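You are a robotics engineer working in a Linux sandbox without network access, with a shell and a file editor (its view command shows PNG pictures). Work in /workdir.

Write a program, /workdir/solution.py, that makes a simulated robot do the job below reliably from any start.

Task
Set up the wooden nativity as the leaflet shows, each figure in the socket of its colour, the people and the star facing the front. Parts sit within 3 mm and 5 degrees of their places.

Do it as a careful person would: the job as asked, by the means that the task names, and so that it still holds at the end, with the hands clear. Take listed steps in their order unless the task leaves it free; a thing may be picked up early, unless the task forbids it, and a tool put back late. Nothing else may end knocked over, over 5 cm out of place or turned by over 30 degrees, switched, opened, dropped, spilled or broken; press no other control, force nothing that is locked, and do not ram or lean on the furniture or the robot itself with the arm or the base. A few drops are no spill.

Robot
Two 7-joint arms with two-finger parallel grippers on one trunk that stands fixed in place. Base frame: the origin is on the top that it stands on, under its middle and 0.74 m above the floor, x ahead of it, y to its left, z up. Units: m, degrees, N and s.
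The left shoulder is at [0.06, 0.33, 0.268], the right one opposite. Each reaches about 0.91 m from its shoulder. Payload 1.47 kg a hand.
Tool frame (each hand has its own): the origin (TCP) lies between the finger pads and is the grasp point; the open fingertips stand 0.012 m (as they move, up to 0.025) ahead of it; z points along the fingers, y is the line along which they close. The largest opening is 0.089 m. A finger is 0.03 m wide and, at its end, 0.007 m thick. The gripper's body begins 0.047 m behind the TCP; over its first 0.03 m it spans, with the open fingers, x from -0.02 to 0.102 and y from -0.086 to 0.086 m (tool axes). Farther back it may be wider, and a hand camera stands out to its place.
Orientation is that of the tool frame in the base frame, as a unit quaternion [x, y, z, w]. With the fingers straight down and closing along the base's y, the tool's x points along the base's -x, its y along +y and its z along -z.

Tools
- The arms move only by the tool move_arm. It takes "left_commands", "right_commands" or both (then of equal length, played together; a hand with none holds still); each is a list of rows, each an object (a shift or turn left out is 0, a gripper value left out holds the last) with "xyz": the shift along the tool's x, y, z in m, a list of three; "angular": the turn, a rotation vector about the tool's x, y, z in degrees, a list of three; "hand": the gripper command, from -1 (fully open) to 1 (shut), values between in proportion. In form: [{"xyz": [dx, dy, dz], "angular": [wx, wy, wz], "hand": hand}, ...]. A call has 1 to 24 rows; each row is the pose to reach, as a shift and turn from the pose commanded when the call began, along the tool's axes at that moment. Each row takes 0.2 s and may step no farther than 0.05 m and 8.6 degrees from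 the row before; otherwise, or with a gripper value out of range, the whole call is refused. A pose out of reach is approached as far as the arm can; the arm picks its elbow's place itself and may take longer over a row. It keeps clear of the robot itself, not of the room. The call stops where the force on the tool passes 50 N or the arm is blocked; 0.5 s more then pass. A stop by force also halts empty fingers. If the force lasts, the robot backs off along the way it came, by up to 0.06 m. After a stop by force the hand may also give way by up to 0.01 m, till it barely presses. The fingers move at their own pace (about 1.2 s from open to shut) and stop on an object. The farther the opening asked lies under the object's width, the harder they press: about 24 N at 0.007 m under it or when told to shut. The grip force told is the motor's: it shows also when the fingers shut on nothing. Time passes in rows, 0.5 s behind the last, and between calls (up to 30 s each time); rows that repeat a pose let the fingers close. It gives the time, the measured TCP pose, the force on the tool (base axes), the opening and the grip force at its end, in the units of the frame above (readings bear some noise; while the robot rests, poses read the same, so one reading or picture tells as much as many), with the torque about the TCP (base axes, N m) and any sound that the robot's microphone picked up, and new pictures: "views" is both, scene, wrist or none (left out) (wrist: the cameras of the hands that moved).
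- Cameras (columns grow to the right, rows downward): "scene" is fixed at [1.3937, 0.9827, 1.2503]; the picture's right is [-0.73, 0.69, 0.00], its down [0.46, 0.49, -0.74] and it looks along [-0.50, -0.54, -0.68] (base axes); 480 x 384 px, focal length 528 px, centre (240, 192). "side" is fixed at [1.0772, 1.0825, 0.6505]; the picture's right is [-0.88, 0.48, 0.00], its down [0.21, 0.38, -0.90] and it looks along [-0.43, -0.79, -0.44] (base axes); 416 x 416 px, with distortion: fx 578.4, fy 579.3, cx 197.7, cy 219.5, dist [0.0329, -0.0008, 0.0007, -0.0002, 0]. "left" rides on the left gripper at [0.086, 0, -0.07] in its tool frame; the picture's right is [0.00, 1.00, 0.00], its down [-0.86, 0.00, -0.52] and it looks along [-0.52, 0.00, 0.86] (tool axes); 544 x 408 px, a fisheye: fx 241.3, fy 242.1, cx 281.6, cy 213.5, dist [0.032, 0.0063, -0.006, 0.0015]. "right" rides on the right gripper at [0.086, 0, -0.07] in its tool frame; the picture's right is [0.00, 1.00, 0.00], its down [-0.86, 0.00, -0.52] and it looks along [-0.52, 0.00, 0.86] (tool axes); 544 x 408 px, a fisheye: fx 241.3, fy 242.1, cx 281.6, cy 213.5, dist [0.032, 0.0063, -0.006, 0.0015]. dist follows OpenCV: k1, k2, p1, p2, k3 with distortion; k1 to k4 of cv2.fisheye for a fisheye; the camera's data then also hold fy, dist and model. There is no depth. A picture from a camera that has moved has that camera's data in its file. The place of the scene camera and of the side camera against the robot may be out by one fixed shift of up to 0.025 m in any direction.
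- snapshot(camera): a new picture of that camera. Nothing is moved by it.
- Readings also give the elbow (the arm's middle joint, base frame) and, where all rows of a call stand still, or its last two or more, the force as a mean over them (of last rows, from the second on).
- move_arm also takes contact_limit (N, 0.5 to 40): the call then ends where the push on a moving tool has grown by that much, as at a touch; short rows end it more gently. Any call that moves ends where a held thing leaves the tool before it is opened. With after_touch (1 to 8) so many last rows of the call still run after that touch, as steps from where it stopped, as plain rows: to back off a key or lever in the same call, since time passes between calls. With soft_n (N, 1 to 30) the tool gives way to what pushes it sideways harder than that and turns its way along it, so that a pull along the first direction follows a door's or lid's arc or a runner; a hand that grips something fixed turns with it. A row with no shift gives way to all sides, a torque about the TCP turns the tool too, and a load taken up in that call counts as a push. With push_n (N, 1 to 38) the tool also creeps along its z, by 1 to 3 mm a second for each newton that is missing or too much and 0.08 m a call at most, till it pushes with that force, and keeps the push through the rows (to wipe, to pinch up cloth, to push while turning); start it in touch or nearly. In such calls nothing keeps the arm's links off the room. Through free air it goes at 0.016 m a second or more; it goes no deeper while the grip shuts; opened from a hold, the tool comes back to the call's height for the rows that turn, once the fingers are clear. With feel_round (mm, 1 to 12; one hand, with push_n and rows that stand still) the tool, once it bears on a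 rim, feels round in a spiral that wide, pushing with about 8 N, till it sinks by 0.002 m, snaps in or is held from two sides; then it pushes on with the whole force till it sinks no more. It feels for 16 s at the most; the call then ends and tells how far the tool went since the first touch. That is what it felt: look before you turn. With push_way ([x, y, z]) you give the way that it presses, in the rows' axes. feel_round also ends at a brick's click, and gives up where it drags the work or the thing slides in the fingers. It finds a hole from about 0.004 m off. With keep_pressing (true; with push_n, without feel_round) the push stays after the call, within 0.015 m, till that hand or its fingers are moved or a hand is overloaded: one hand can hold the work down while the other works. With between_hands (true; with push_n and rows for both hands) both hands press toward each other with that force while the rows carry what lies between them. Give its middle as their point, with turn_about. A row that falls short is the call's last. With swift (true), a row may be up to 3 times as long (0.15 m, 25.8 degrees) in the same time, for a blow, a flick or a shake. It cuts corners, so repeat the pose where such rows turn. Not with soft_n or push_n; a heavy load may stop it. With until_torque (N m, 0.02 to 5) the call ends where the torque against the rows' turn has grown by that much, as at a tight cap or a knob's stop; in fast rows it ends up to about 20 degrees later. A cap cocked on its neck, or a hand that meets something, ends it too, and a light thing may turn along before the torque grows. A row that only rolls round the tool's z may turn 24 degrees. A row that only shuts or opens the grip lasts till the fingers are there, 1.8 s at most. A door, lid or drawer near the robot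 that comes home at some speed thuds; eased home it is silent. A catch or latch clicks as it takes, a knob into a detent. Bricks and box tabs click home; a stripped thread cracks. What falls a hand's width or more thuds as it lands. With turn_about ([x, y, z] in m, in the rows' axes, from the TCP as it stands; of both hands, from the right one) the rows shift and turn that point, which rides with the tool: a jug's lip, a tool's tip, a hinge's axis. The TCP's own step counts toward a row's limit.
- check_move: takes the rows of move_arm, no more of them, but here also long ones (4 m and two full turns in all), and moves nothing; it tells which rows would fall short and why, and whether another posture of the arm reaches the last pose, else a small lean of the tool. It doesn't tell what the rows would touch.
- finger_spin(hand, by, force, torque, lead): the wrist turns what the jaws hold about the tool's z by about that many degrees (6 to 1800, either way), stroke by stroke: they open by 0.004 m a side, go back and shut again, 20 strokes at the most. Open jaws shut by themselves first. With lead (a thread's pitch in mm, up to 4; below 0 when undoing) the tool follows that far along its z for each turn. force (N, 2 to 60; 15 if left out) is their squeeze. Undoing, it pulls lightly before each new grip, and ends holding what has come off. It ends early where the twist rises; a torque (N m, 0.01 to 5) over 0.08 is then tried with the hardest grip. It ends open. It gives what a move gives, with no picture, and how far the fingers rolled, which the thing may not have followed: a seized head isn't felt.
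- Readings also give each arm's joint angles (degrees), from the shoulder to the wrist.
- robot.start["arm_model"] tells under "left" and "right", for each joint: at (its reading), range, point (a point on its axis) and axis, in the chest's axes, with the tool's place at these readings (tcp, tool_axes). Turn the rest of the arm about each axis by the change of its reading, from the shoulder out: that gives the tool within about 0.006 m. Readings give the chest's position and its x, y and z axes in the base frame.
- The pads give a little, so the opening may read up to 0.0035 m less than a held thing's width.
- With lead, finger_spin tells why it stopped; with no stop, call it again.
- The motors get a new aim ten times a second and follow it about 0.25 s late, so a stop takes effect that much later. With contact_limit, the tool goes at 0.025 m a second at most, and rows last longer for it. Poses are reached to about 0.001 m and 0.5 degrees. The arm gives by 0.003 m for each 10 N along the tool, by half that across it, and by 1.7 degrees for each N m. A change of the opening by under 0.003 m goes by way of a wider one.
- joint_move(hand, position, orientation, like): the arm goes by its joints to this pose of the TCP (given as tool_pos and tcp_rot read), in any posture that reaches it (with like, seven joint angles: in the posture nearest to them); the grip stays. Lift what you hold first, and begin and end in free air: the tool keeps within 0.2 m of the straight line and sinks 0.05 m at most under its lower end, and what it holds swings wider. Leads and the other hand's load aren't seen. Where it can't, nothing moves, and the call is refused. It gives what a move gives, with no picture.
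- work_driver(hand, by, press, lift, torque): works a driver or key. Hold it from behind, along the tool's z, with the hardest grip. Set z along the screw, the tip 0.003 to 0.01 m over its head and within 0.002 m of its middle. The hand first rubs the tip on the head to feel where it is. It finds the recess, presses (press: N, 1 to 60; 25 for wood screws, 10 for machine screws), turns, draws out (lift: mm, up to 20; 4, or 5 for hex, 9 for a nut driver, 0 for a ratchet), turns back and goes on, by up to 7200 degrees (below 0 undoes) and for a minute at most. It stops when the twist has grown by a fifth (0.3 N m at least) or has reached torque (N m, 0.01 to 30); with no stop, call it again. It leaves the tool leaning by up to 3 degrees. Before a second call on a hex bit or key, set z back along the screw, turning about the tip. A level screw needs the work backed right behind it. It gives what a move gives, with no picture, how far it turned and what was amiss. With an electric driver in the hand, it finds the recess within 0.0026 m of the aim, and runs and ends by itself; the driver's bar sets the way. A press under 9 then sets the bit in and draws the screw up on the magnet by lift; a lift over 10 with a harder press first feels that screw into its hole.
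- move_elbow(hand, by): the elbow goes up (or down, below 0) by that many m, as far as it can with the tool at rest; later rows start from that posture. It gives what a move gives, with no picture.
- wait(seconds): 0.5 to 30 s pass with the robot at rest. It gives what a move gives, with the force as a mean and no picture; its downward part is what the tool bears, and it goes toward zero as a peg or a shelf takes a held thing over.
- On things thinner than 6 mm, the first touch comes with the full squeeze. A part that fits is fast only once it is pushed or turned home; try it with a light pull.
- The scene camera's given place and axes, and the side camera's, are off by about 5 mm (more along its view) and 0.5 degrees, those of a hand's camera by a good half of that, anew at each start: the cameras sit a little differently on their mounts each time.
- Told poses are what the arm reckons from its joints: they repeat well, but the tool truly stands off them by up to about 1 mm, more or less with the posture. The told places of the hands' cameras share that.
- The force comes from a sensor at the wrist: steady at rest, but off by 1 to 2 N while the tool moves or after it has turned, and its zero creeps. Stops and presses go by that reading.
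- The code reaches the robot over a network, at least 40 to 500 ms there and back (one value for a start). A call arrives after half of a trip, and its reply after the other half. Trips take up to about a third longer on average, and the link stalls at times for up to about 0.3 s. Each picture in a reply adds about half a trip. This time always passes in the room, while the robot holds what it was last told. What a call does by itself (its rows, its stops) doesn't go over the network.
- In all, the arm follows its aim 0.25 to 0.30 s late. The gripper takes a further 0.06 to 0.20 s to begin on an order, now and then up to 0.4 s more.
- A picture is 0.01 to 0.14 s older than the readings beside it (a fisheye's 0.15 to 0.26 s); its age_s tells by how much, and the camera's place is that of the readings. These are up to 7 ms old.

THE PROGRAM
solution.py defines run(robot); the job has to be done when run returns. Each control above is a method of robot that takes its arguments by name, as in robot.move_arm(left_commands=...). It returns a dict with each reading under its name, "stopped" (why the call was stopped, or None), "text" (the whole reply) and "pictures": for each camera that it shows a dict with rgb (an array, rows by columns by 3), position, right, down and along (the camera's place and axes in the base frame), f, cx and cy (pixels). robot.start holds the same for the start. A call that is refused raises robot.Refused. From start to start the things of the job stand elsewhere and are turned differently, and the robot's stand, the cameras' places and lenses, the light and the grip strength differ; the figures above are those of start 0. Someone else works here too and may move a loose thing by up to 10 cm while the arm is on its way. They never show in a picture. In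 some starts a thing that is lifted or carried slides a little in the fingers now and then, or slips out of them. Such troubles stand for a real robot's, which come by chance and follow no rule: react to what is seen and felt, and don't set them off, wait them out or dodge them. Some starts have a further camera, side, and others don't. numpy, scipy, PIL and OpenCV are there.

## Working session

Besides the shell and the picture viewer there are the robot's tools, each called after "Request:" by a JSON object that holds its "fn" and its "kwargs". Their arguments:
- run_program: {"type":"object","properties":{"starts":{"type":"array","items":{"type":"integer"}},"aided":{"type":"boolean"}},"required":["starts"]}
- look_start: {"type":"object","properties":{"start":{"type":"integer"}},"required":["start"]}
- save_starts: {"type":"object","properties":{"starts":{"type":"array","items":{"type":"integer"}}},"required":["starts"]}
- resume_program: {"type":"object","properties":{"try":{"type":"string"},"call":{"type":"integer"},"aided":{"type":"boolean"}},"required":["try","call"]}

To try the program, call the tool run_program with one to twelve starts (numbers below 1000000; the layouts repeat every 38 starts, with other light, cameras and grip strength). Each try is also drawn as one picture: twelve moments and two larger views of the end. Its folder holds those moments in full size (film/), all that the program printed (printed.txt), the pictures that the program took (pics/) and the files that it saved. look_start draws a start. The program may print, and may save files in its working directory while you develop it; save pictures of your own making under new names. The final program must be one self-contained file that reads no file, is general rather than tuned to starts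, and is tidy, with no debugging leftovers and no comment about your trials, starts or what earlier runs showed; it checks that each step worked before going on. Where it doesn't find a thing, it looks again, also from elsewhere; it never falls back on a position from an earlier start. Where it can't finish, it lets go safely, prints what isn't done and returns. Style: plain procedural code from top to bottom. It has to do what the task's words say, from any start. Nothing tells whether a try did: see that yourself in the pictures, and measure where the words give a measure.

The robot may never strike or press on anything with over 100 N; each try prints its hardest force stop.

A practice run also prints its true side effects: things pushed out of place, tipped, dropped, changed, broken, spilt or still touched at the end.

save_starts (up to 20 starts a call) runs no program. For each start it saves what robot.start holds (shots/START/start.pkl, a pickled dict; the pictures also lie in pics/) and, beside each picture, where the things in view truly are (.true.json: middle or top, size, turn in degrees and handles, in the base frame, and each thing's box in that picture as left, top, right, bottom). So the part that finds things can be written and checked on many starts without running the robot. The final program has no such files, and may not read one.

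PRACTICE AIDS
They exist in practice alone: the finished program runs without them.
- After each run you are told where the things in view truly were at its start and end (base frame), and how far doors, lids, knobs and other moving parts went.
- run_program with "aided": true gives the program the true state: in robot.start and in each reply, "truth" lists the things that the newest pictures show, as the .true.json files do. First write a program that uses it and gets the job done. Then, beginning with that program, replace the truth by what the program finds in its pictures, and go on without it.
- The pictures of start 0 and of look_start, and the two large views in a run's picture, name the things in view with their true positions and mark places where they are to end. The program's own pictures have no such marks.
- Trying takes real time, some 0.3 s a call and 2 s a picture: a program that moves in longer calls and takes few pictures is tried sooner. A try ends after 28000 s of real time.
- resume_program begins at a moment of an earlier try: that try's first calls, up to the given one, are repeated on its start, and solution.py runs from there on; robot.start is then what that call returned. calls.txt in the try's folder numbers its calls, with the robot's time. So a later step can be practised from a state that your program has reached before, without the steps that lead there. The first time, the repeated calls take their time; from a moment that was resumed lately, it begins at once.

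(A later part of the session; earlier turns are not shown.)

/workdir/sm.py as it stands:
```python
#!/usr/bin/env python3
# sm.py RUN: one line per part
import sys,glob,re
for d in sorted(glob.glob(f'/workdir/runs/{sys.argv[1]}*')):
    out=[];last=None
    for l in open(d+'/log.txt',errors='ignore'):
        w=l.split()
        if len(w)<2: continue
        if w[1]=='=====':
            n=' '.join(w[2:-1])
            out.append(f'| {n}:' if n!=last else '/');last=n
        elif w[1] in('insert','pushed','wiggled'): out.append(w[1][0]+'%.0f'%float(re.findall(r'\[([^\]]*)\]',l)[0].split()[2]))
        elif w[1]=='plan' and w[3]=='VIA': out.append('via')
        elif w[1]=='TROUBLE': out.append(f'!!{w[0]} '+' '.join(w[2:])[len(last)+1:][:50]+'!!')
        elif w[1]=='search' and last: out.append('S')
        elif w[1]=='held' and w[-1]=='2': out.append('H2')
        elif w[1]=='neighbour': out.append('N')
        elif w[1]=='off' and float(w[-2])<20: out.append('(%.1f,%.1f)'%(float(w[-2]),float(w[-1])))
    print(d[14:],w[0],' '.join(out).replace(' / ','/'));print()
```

Request:
{"fn": "run_program", "kwargs": {"starts": [39,43,44,46,47,48,49,50,51,52,53,54]}}

```text
start 39: the simulator could not run this start; take another

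start 43: the program ran to its end; ended at 978 s after 486 calls; force stops 0; side effects: none; picture: runs/015_start43/film.png
truly, at the start (base frame, m): nativity plinth middle [0.513, -0.035, 0.01], turned 90.0 degrees; painted back wall middle [0.451, -0.365, 0.057], turned 96.0 degrees; little fence middle [0.506, -0.41, 0.036], turned 96.0 degrees; stable post middle [0.486, -0.472, 0.066], turned 96.0 degrees; little fence middle [0.496, -0.31, 0.036], turned 96.0 degrees; stable post middle [0.464, -0.253, 0.066], turned 96.0 degrees; straw roof middle [0.637, -0.346, 0.031], turned 96.0 degrees; flowered gable middle [0.554, -0.385, 0.035], turned 96.0 degrees; gilt star middle [0.541, -0.256, 0.03], turned 96.0 degrees; mother figure middle [0.513, 0.27, 0.042], turned 90.0 degrees; father figure middle [0.472, 0.357, 0.042], turned -152.0 degrees; angel figure middle [0.452, 0.195, 0.042], turned 90.0 degrees; red king figure middle [0.513, 0.345, 0.042], turned 90.0 degrees; green king figure middle [0.453, 0.27, 0.042], turned 90.0 degrees; purple king figure middle [0.513, 0.195, 0.042], turned 90.0 degrees; llama figure middle [0.573, 0.347, 0.044], turned 90.0 degrees
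truly, at the end (base frame, m): nativity plinth middle [0.513, -0.035, 0.01], turned 90.0 degrees; painted back wall middle [0.435, -0.035, 0.057], turned 90.0 degrees; little fence middle [0.436, -0.156, 0.036], turned 90.0 degrees; stable post middle [0.506, 0.037, 0.066], turned 82.0 degrees; little fence middle [0.435, 0.086, 0.036], turned 90.0 degrees; stable post middle [0.506, -0.107, 0.066], turned 93.0 degrees; straw roof middle [0.474, -0.035, 0.109], turned 90.0 degrees; flowered gable middle [0.505, -0.034, 0.139], turned 90.0 degrees; gilt star middle [0.505, -0.034, 0.176], turned 90.0 degrees; mother figure middle [0.474, -0.076, 0.042], turned 90.0 degrees; father figure middle [0.473, 0.005, 0.042], turned 90.0 degrees; angel figure middle [0.569, -0.083, 0.042], turned 91.0 degrees; red king figure middle [0.57, 0.005, 0.042], turned 90.0 degrees; green king figure middle [0.57, 0.05, 0.042], turned 90.0 degrees; purple king figure middle [0.57, 0.095, 0.042], turned 89.0 degrees; llama figure middle [0.569, -0.151, 0.044], turned 90.0 degrees

start 44: the program ran to its end; ended at 1185 s after 624 calls; force stops 0; side effects: none; picture: runs/015_start44/film.png
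truly, at the start (base frame, m): nativity plinth middle [0.513, -0.035, 0.01], turned 90.0 degrees; painted back wall middle [0.446, -0.368, 0.057], turned 95.0 degrees; little fence middle [0.5, -0.413, 0.036], turned 95.0 degrees; stable post middle [0.48, -0.475, 0.066], turned 95.0 degrees; little fence middle [0.492, -0.314, 0.036], turned 95.0 degrees; stable post middle [0.461, -0.256, 0.066], turned 95.0 degrees; straw roof middle [0.633, -0.352, 0.031], turned 95.0 degrees; flowered gable middle [0.373, -0.382, 0.027], turned 113.0 degrees; gilt star middle [0.538, -0.26, 0.03], turned 95.0 degrees; mother figure middle [0.513, 0.27, 0.042], turned 90.0 degrees; father figure middle [0.453, 0.345, 0.042], turned 90.0 degrees; angel figure middle [0.452, 0.195, 0.042], turned 90.0 degrees; red king figure middle [0.513, 0.345, 0.042], turned 90.0 degrees; green king figure middle [0.453, 0.27, 0.042], turned 90.0 degrees; purple king figure middle [0.513, 0.195, 0.042], turned 90.0 degrees; llama figure middle [0.573, 0.347, 0.044], turned 90.0 degrees
truly, at the end (base frame, m): nativity plinth middle [0.514, -0.035, 0.01], turned 90.0 degrees; painted back wall middle [0.436, -0.034, 0.057], turned 90.0 degrees; little fence middle [0.436, 0.086, 0.036], turned 90.0 degrees; stable post middle [0.506, 0.037, 0.066], turned 107.0 degrees; little fence middle [0.435, -0.156, 0.036], turned 90.0 degrees; stable post middle [0.506, -0.107, 0.066], turned 105.0 degrees; straw roof middle [0.474, -0.036, 0.109], turned 90.0 degrees; flowered gable middle [0.506, -0.036, 0.139], turned 89.0 degrees; gilt star middle [0.505, -0.036, 0.176], turned 89.0 degrees; mother figure middle [0.474, -0.076, 0.042], turned 89.0 degrees; father figure middle [0.474, 0.006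, 0.042], turned 90.0 degrees; angel figure middle [0.569, -0.084, 0.042], turned 93.0 degrees; red king figure middle [0.57, 0.005, 0.042], turned 90.0 degrees; green king figure middle [0.57, 0.05, 0.042], turned 90.0 degrees; purple king figure middle [0.571, 0.095, 0.042], turned 89.0 degrees; llama figure middle [0.569, -0.152, 0.044], turned 90.0 degrees
baby: it met something
donkey: it is not to be seen

start 46: the program ran to its end; ended at 760 s after 400 calls; force stops 0; side effects: none; picture: runs/015_start46/film.png
truly, at the start (base frame, m): nativity plinth middle [0.54, -0.075, 0.01], turned -168.0 degrees; painted back wall middle [0.425, -0.35, 0.057], turned 87.0 degrees; little fence middle [0.472, -0.403, 0.036], turned 87.0 degrees; stable post middle [0.443, -0.461, 0.066], turned 87.0 degrees; little fence middle [0.478, -0.303, 0.036], turned 87.0 degrees; stable post middle [0.455, -0.242, 0.066], turned 87.0 degrees; straw roof middle [0.612, -0.361, 0.031], turned 87.0 degrees; flowered gable middle [0.33, -0.552, 0.027], turned 8.0 degrees; gilt star middle [0.53, -0.256, 0.03], turned 87.0 degrees; mother figure middle [0.513, 0.27, 0.042], turned 90.0 degrees; father figure middle [0.453, 0.345, 0.042], turned 90.0 degrees; angel figure middle [0.452, 0.195, 0.042], turned 90.0 degrees; red king figure middle [0.518, 0.354, 0.042], turned -160.0 degrees; green king figure middle [0.453, 0.27, 0.042], turned 90.0 degrees; purple king figure middle [0.513, 0.195, 0.042], turned 90.0 degrees; llama figure middle [0.573, 0.347, 0.044], turned 90.0 degrees
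truly, at the end (base frame, m): nativity plinth middle [0.54, -0.075, 0.01], turned -168.0 degrees; painted back wall middle [0.557, -0.154, 0.057], turned -168.0 degrees; little fence middle [0.437, -0.177, 0.036], turned -167.0 degrees; stable post middle [0.643, -0.101, 0.049], turned 20.0 degrees; little fence middle [0.676, -0.129, 0.036], turned 12.0 degrees; stable post middle [0.455, -0.242, 0.066], turned 87.0 degrees; straw roof middle [0.612, -0.36, 0.031], turned 87.0 degrees; flowered gable middle [0.33, -0.552, 0.027], turned 8.0 degrees; gilt star middle [0.53, -0.256, 0.03], turned 87.0 degrees; mother figure middle [0.589, -0.106, 0.042], turned -168.0 degrees; father figure middle [0.508, -0.123, 0.042], turned -169.0 degrees; angel figure middle [0.452, 0.195, 0.042], turned 90.0 degrees; red king figure middle [0.518, 0.354, 0.042], turned -160.0 degrees; green king figure middle [0.453, 0.27, 0.042], turned 90.0 degrees; purple king figure middle [0.513, 0.195, 0.042], turned 90.0 degrees; llama figure middle [0.573, 0.347, 0.044], turned 90.0 degrees
left post: the arm was stopped: stopped (right hand): the held thing left the tool; the commanded pose is now the measured one
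left post: the arm was stopped: stopped (right hand): the held thing left the tool; the commanded pose is now the measured one
left post: it is not to be seen
left post: it is not to be seen
Not done: left post

start 47: the program crashed; ended at 37 s after 24 calls; force stops 0; side effects: none; picture: runs/015_start47/film.png
truly, at the start (base frame, m): nativity plinth middle [0.513, -0.035, 0.01], turned 90.0 degrees; painted back wall middle [0.424, -0.341, 0.057], turned 87.0 degrees; little fence middle [0.472, -0.394, 0.036], turned 87.0 degrees; stable post middle [0.443, -0.453, 0.066], turned 87.0 degrees; little fence middle [0.477, -0.294, 0.036], turned 87.0 degrees; stable post middle [0.454, -0.233, 0.066], turned 87.0 degrees; straw roof middle [0.611, -0.351, 0.031], turned 87.0 degrees; flowered gable middle [0.523, -0.377, 0.035], turned 87.0 degrees; gilt star middle [0.529, -0.247, 0.03], turned 87.0 degrees; mother figure middle [0.513, 0.27, 0.042], turned 90.0 degrees; father figure middle [0.453, 0.345, 0.042], turned 90.0 degrees; angel figure middle [0.452, 0.195, 0.042], turned 90.0 degrees; red king figure middle [0.508, 0.36, 0.042], turned -49.0 degrees; green king figure middle [0.453, 0.27, 0.042], turned 90.0 degrees; purple king figure middle [0.513, 0.195, 0.042], turned 90.0 degrees; llama figure middle [0.573, 0.347, 0.044], turned 90.0 degrees
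truly, at the end (base frame, m): nativity plinth middle [0.513, -0.035, 0.01], turned 90.0 degrees; painted back wall middle [0.424, -0.341, 0.057], turned 87.0 degrees; little fence middle [0.472, -0.394, 0.036], turned 87.0 degrees; stable post middle [0.443, -0.453, 0.066], turned 87.0 degrees; little fence middle [0.477, -0.294, 0.036], turned 87.0 degrees; stable post middle [0.454, -0.233, 0.066], turned 87.0 degrees; straw roof middle [0.611, -0.351, 0.031], turned 87.0 degrees; flowered gable middle [0.523, -0.377, 0.035], turned 87.0 degrees; gilt star middle [0.529, -0.247, 0.03], turned 87.0 degrees; mother figure middle [0.513, 0.27, 0.042], turned 90.0 degrees; father figure middle [0.453, 0.345, 0.042], turned 90.0 degrees; angel figure middle [0.452, 0.195, 0.042], turned 90.0 degrees; red king figure middle [0.508, 0.36, 0.042], turned -49.0 degrees; green king figure middle [0.453, 0.27, 0.042], turned 90.0 degrees; purple king figure middle [0.513, 0.195, 0.042], turned 90.0 degrees; llama figure middle [0.573, 0.347, 0.044], turned 90.0 degrees
Traceback (most recent call last):
  File "solution.py", line 1833, in run
    survey(job)
    ~~~~~~^^^^^
  File "solution.py", line 1316, in survey
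    raise RuntimeError("the plinth or the leaflet is not to be seen")
RuntimeError: the plinth or the leaflet is not to be seen

start 48: the simulator could not run this start; take another

start 49: the simulator could not run this start; take another

start 50: the simulator could not run this start; take another

start 51: the program did not end by itself; ended at 60 s after 46 calls; force stops 0; side effects: none; picture: runs/015_start51/film.png
truly, at the start (base frame, m): nativity plinth middle [0.513, 0.065, 0.01], turned 90.0 degrees; painted back wall middle [0.44, -0.253, 0.057], turned 87.0 degrees; little fence middle [0.487, -0.305, 0.036], turned 87.0 degrees; stable post middle [0.458, -0.364, 0.066], turned 87.0 degrees; little fence middle [0.493, -0.205, 0.036], turned 87.0 degrees; stable post middle [0.47, -0.144, 0.066], turned 87.0 degrees; straw roof middle [0.627, -0.262, 0.031], turned 87.0 degrees; flowered gable middle [0.519, -0.384, 0.035], turned -87.0 degrees; gilt star middle [0.527, -0.165, 0.03], turned -71.0 degrees; mother figure middle [0.513, 0.37, 0.042], turned 90.0 degrees; father figure middle [0.453, 0.445, 0.042], turned 90.0 degrees; angel figure middle [0.452, 0.295, 0.042], turned 90.0 degrees; red king figure middle [0.513, 0.431, 0.042], turned -55.0 degrees; green king figure middle [0.453, 0.37, 0.042], turned 90.0 degrees; purple king figure middle [0.513, 0.295, 0.042], turned 90.0 degrees; llama figure middle [0.573, 0.447, 0.044], turned 90.0 degrees
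truly, at the end (base frame, m): nativity plinth middle [0.513, 0.065, 0.01], turned 90.0 degrees; painted back wall middle [0.44, -0.253, 0.057], turned 87.0 degrees; little fence middle [0.487, -0.305, 0.036], turned 87.0 degrees; stable post middle [0.458, -0.364, 0.066], turned 87.0 degrees; little fence middle [0.493, -0.205, 0.036], turned 87.0 degrees; stable post middle [0.47, -0.144, 0.066], turned 87.0 degrees; straw roof middle [0.627, -0.262, 0.031], turned 87.0 degrees; flowered gable middle [0.519, -0.384, 0.035], turned -87.0 degrees; gilt star middle [0.527, -0.165, 0.03], turned -71.0 degrees; mother figure middle [0.513, 0.37, 0.042], turned 90.0 degrees; father figure middle [0.453, 0.445, 0.042], turned 90.0 degrees; angel figure middle [0.452, 0.295, 0.042], turned 90.0 degrees; red king figure middle [0.513, 0.431, 0.042], turned -55.0 degrees; green king figure middle [0.453, 0.37, 0.042], turned 90.0 degrees; purple king figure middle [0.513, 0.295, 0.042], turned 90.0 degrees; llama figure middle [0.573, 0.447, 0.044], turned 90.0 degrees

start 52: the program ran to its end; ended at 86 s after 64 calls; force stops 0; side effects: none; picture: runs/015_start52/film.png
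truly, at the start (base frame, m): nativity plinth middle [0.513, 0.015, 0.01], turned 90.0 degrees; painted back wall middle [0.431, -0.305, 0.057], turned 90.0 degrees; little fence middle [0.481, -0.355, 0.036], turned 90.0 degrees; stable post middle [0.455, -0.415, 0.066], turned 90.0 degrees; little fence middle [0.481, -0.255, 0.036], turned 90.0 degrees; stable post middle [0.455, -0.195, 0.066], turned 90.0 degrees; straw roof middle [0.618, -0.305, 0.031], turned 90.0 degrees; flowered gable middle [0.683, -0.051, 0.027], turned -119.0 degrees; gilt star middle [0.531, -0.205, 0.03], turned 90.0 degrees; mother figure middle [0.513, 0.32, 0.042], turned 90.0 degrees; father figure middle [0.453, 0.395, 0.042], turned 90.0 degrees; angel figure middle [0.452, 0.245, 0.042], turned 90.0 degrees; red king figure middle [0.513, 0.395, 0.042], turned 90.0 degrees; green king figure middle [0.453, 0.32, 0.042], turned 90.0 degrees; purple king figure middle [0.513, 0.245, 0.042], turned 90.0 degrees; llama figure middle [0.573, 0.397, 0.044], turned 90.0 degrees
truly, at the end (base frame, m): nativity plinth middle [0.513, 0.015, 0.01], turned 90.0 degrees; painted back wall middle [0.431, -0.305, 0.057], turned 90.0 degrees; little fence middle [0.481, -0.355, 0.036], turned 90.0 degrees; stable post middle [0.455, -0.415, 0.066], turned 90.0 degrees; little fence middle [0.481, -0.255, 0.036], turned 90.0 degrees; stable post middle [0.455, -0.195, 0.066], turned 90.0 degrees; straw roof middle [0.618, -0.305, 0.031], turned 90.0 degrees; flowered gable middle [0.683, -0.051, 0.027], turned -119.0 degrees; gilt star middle [0.531, -0.205, 0.03], turned 90.0 degrees; mother figure middle [0.513, 0.32, 0.042], turned 90.0 degrees; father figure middle [0.453, 0.395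, 0.042], turned 90.0 degrees; angel figure middle [0.452, 0.245, 0.042], turned 90.0 degrees; red king figure middle [0.513, 0.395, 0.042], turned 90.0 degrees; green king figure middle [0.453, 0.32, 0.042], turned 90.0 degrees; purple king figure middle [0.513, 0.245, 0.042], turned 90.0 degrees; llama figure middle [0.573, 0.397, 0.044], turned 90.0 degrees
manger: it is no longer where it was
manger: there is no grip for it
manger: there is no grip for it
manger: there is no grip for it
Not done: manger

start 53: the program crashed; ended at 792 s after 393 calls; force stops 0; side effects: none; picture: runs/015_start53/film.png
truly, at the start (base frame, m): nativity plinth middle [0.536, -0.056, 0.01], turned -176.0 degrees; painted back wall middle [0.431, -0.355, 0.057], turned 90.0 degrees; little fence middle [0.481, -0.405, 0.036], turned 90.0 degrees; stable post middle [0.455, -0.465, 0.066], turned 90.0 degrees; little fence middle [0.481, -0.305, 0.036], turned 90.0 degrees; stable post middle [0.455, -0.245, 0.066], turned 90.0 degrees; straw roof middle [0.618, -0.355, 0.031], turned 90.0 degrees; flowered gable middle [0.32, -0.479, 0.027], turned -97.0 degrees; gilt star middle [0.531, -0.255, 0.03], turned 90.0 degrees; mother figure middle [0.513, 0.27, 0.042], turned 90.0 degrees; father figure middle [0.453, 0.345, 0.042], turned 90.0 degrees; angel figure middle [0.452, 0.195, 0.042], turned 90.0 degrees; red king figure middle [0.513, 0.345, 0.042], turned 90.0 degrees; green king figure middle [0.453, 0.27, 0.042], turned 90.0 degrees; purple king figure middle [0.513, 0.195, 0.042], turned 90.0 degrees; llama figure middle [0.573, 0.347, 0.044], turned 90.0 degrees
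truly, at the end (base frame, m): nativity plinth middle [0.536, -0.056, 0.01], turned -176.0 degrees; painted back wall middle [0.542, -0.134, 0.057], turned -176.0 degrees; little fence middle [0.421, -0.143, 0.036], turned -176.0 degrees; stable post middle [0.608, -0.058, 0.066], turned 98.0 degrees; little fence middle [0.662, -0.124, 0.036], turned 4.0 degrees; stable post middle [0.464, -0.07, 0.066], turned 93.0 degrees; straw roof middle [0.617, -0.355, 0.031], turned 90.0 degrees; flowered gable middle [0.32, -0.479, 0.027], turned -97.0 degrees; gilt star middle [0.531, -0.255, 0.03], turned 90.0 degrees; mother figure middle [0.58, -0.093, 0.042], turned -175.0 degrees; father figure middle [0.498, -0.099, 0.042], turned -176.0 degrees; angel figure middle [0.452, 0.195, 0.042], turned 90.0 degrees; red king figure middle [0.513, 0.345, 0.042], turned 90.0 degrees; green king figure middle [0.453, 0.27, 0.042], turned 90.0 degrees; purple king figure middle [0.513, 0.195, 0.042], turned 90.0 degrees; llama figure middle [0.573, 0.347, 0.044], turned 90.0 degrees
Traceback (most recent call last):
  File "solution.py", line 1839, in run
    if not set_up(job, part):
           ~~~~~~^^^^^^^^^^^
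  File "solution.py", line 1808, in set_up
    plan = plan_for(job, part)
  File "solution.py", line 1611, in plan_for
    plan = first_move(job, part, goals, free_stands(job, part))
                                        ~~~~~~~~~~~^^^^^^^^^^^
  File "solution.py", line 1602, in free_stands
    spots, step = np.r_[moved(plinth, PLINTH_EDGE_SPOTS), moved(job.things["rack"].pose, RACK_SPOTS)], 15
                                                                ~~~~~~~~~~^^^^^^^^
KeyError: 'rack'

start 54: the program ran to its end; ended at 1175 s after 604 calls; force stops 0; side effects: none; picture: runs/015_start54/film.png
truly, at the start (base frame, m): nativity plinth middle [0.48, -0.12, 0.01], turned 6.0 degrees; painted back wall middle [0.381, -0.415, 0.057], turned 90.0 degrees; little fence middle [0.431, -0.465, 0.036], turned 90.0 degrees; stable post middle [0.405, -0.525, 0.066], turned 90.0 degrees; little fence middle [0.431, -0.365, 0.036], turned 90.0 degrees; stable post middle [0.405, -0.305, 0.066], turned 90.0 degrees; straw roof middle [0.568, -0.415, 0.031], turned 90.0 degrees; flowered gable middle [0.301, -0.512, 0.027], turned 73.0 degrees; gilt star middle [0.481, -0.315, 0.03], turned 90.0 degrees; mother figure middle [0.463, 0.22, 0.042], turned 90.0 degrees; father figure middle [0.403, 0.295, 0.042], turned 90.0 degrees; angel figure middle [0.402, 0.145, 0.042], turned 90.0 degrees; red king figure middle [0.462, 0.313, 0.042], turned -75.0 degrees; green king figure middle [0.403, 0.22, 0.042], turned 90.0 degrees; purple king figure middle [0.463, 0.145, 0.042], turned 90.0 degrees; llama figure middle [0.523, 0.297, 0.044], turned 90.0 degrees
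truly, at the end (base frame, m): nativity plinth middle [0.48, -0.119, 0.01], turned 7.0 degrees; painted back wall middle [0.471, -0.042, 0.057], turned 7.0 degrees; little fence middle [0.591, -0.028, 0.036], turned -174.0 degrees; stable post middle [0.551, -0.103, 0.066], turned 98.0 degrees; little fence middle [0.351, -0.056, 0.036], turned -173.0 degrees; stable post middle [0.408, -0.119, 0.066], turned 105.0 degrees; straw roof middle [0.477, -0.078, 0.109], turned 6.0 degrees; flowered gable middle [0.479, -0.111, 0.139], turned 6.0 degrees; gilt star middle [0.479, -0.111, 0.176], turned 7.0 degrees; mother figure middle [0.435, -0.084, 0.042], turned 6.0 degrees; father figure middle [0.517, -0.075, 0.042], turned 7.0 degrees; angel figure middle [0.44, -0.18, 0.042], turned 8.0 degrees; red king figure middle [0.527, -0.17, 0.042], turned 6.0 degrees; green king figure middle [0.571, -0.166, 0.042], turned 3.0 degrees; purple king figure middle [0.616, -0.159, 0.042], turned 7.0 degrees; llama figure middle [0.372, -0.189, 0.044], turned 7.0 degrees
roof: the fingers did not get hold of it
green king: it is not clear how it stands
```

```bash
cd /workdir; ./sm.py 015 | sed 's/| [a-z ]*: i-\?[01]\/([^)]*) \?//g; s/| [a-z ]*: i[0-9]* p-\?[01]\/([^)]*) \?//g'
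```

```text
015_start39 59.1 

015_start43 977.5 | left fence: H2 i1/(1.0,0.8) | llama: via i0/i-0/(1.3,0.5) 

015_start44 1184.9 | manger: H2 H2 i0/(1.8,3.2) | baby: !!135.8 it met something!! i3/i16 p14 w2 p-0/(0.9,0.9) | donkey: i5 p-7/S S S S !!439.4 it is not to be seen!!/S (3.1,5.8) H2 i12 p10 w1/(0.8,1.0) | gable: i3 p3 w3 p3 i0/(1.5,1.0) | llama: via i0/H2 i0/(1.0,1.0) | purple king: i9 p7 w7 p6 H2 i11 p11 w1/(1.4,5.7) i12 p1/(2.0,0.3)

015_start46 759.8 | ox: H2 i12 p12 w12 p12 H2 i0/(1.2,1.2) | wall: H2 H2 i12 p0/(0.5,0.4) | left fence: H2 i12 p11 w11 p10 i7 p2 w2 p2/(0.5,0.9) | left post: !!553.4 the arm was stopped: stopped (right hand): the hel!!/S !!591.6 the arm was stopped: stopped (right hand): the hel!!/S S S S !!662.8 it is not to be seen!!/S S S S S S !!759.8 it is not to be seen!!

015_start47 36.4 

015_start48 61.9 

015_start49 71.2 

015_start50 57.8 

015_start51 60.0 

015_start52 85.4 | manger: !!64.8 it is no longer where it was!!/S !!78.4 there is no grip for it!!/!!82.1 there is no grip for it!!/!!85.4 there is no grip for it!!

015_start53 791.0 | baby: i5 p5 w5 p5 i5 p5 w5 p4 H2 i-0/(1.1,4.9) i1/(0.9,1.5) i11 p0/(0.9,0.3) | wall: H2 H2 i12 p11 w0/(0.3,0.7) | roof: S S

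015_start54 1174.7 | donkey: i9 p9 w9 p8 i8 p8 w8 p8 H2 i12 p12 w12 p11 i12 p11 w12 p11 i12 p11 w11 p11 i11 p-0/(1.4,1.0) | wall: H2 i12 p6 w1/(2.1,0.6) | roof: via i20/S !!693.3 the fingers did not get hold of it!!/S i-0/(1.4,1.1) | green king: via i0/!!1055.4 it is not clear how it stands!!/i11 p-0/(0.9,3.0) 
```

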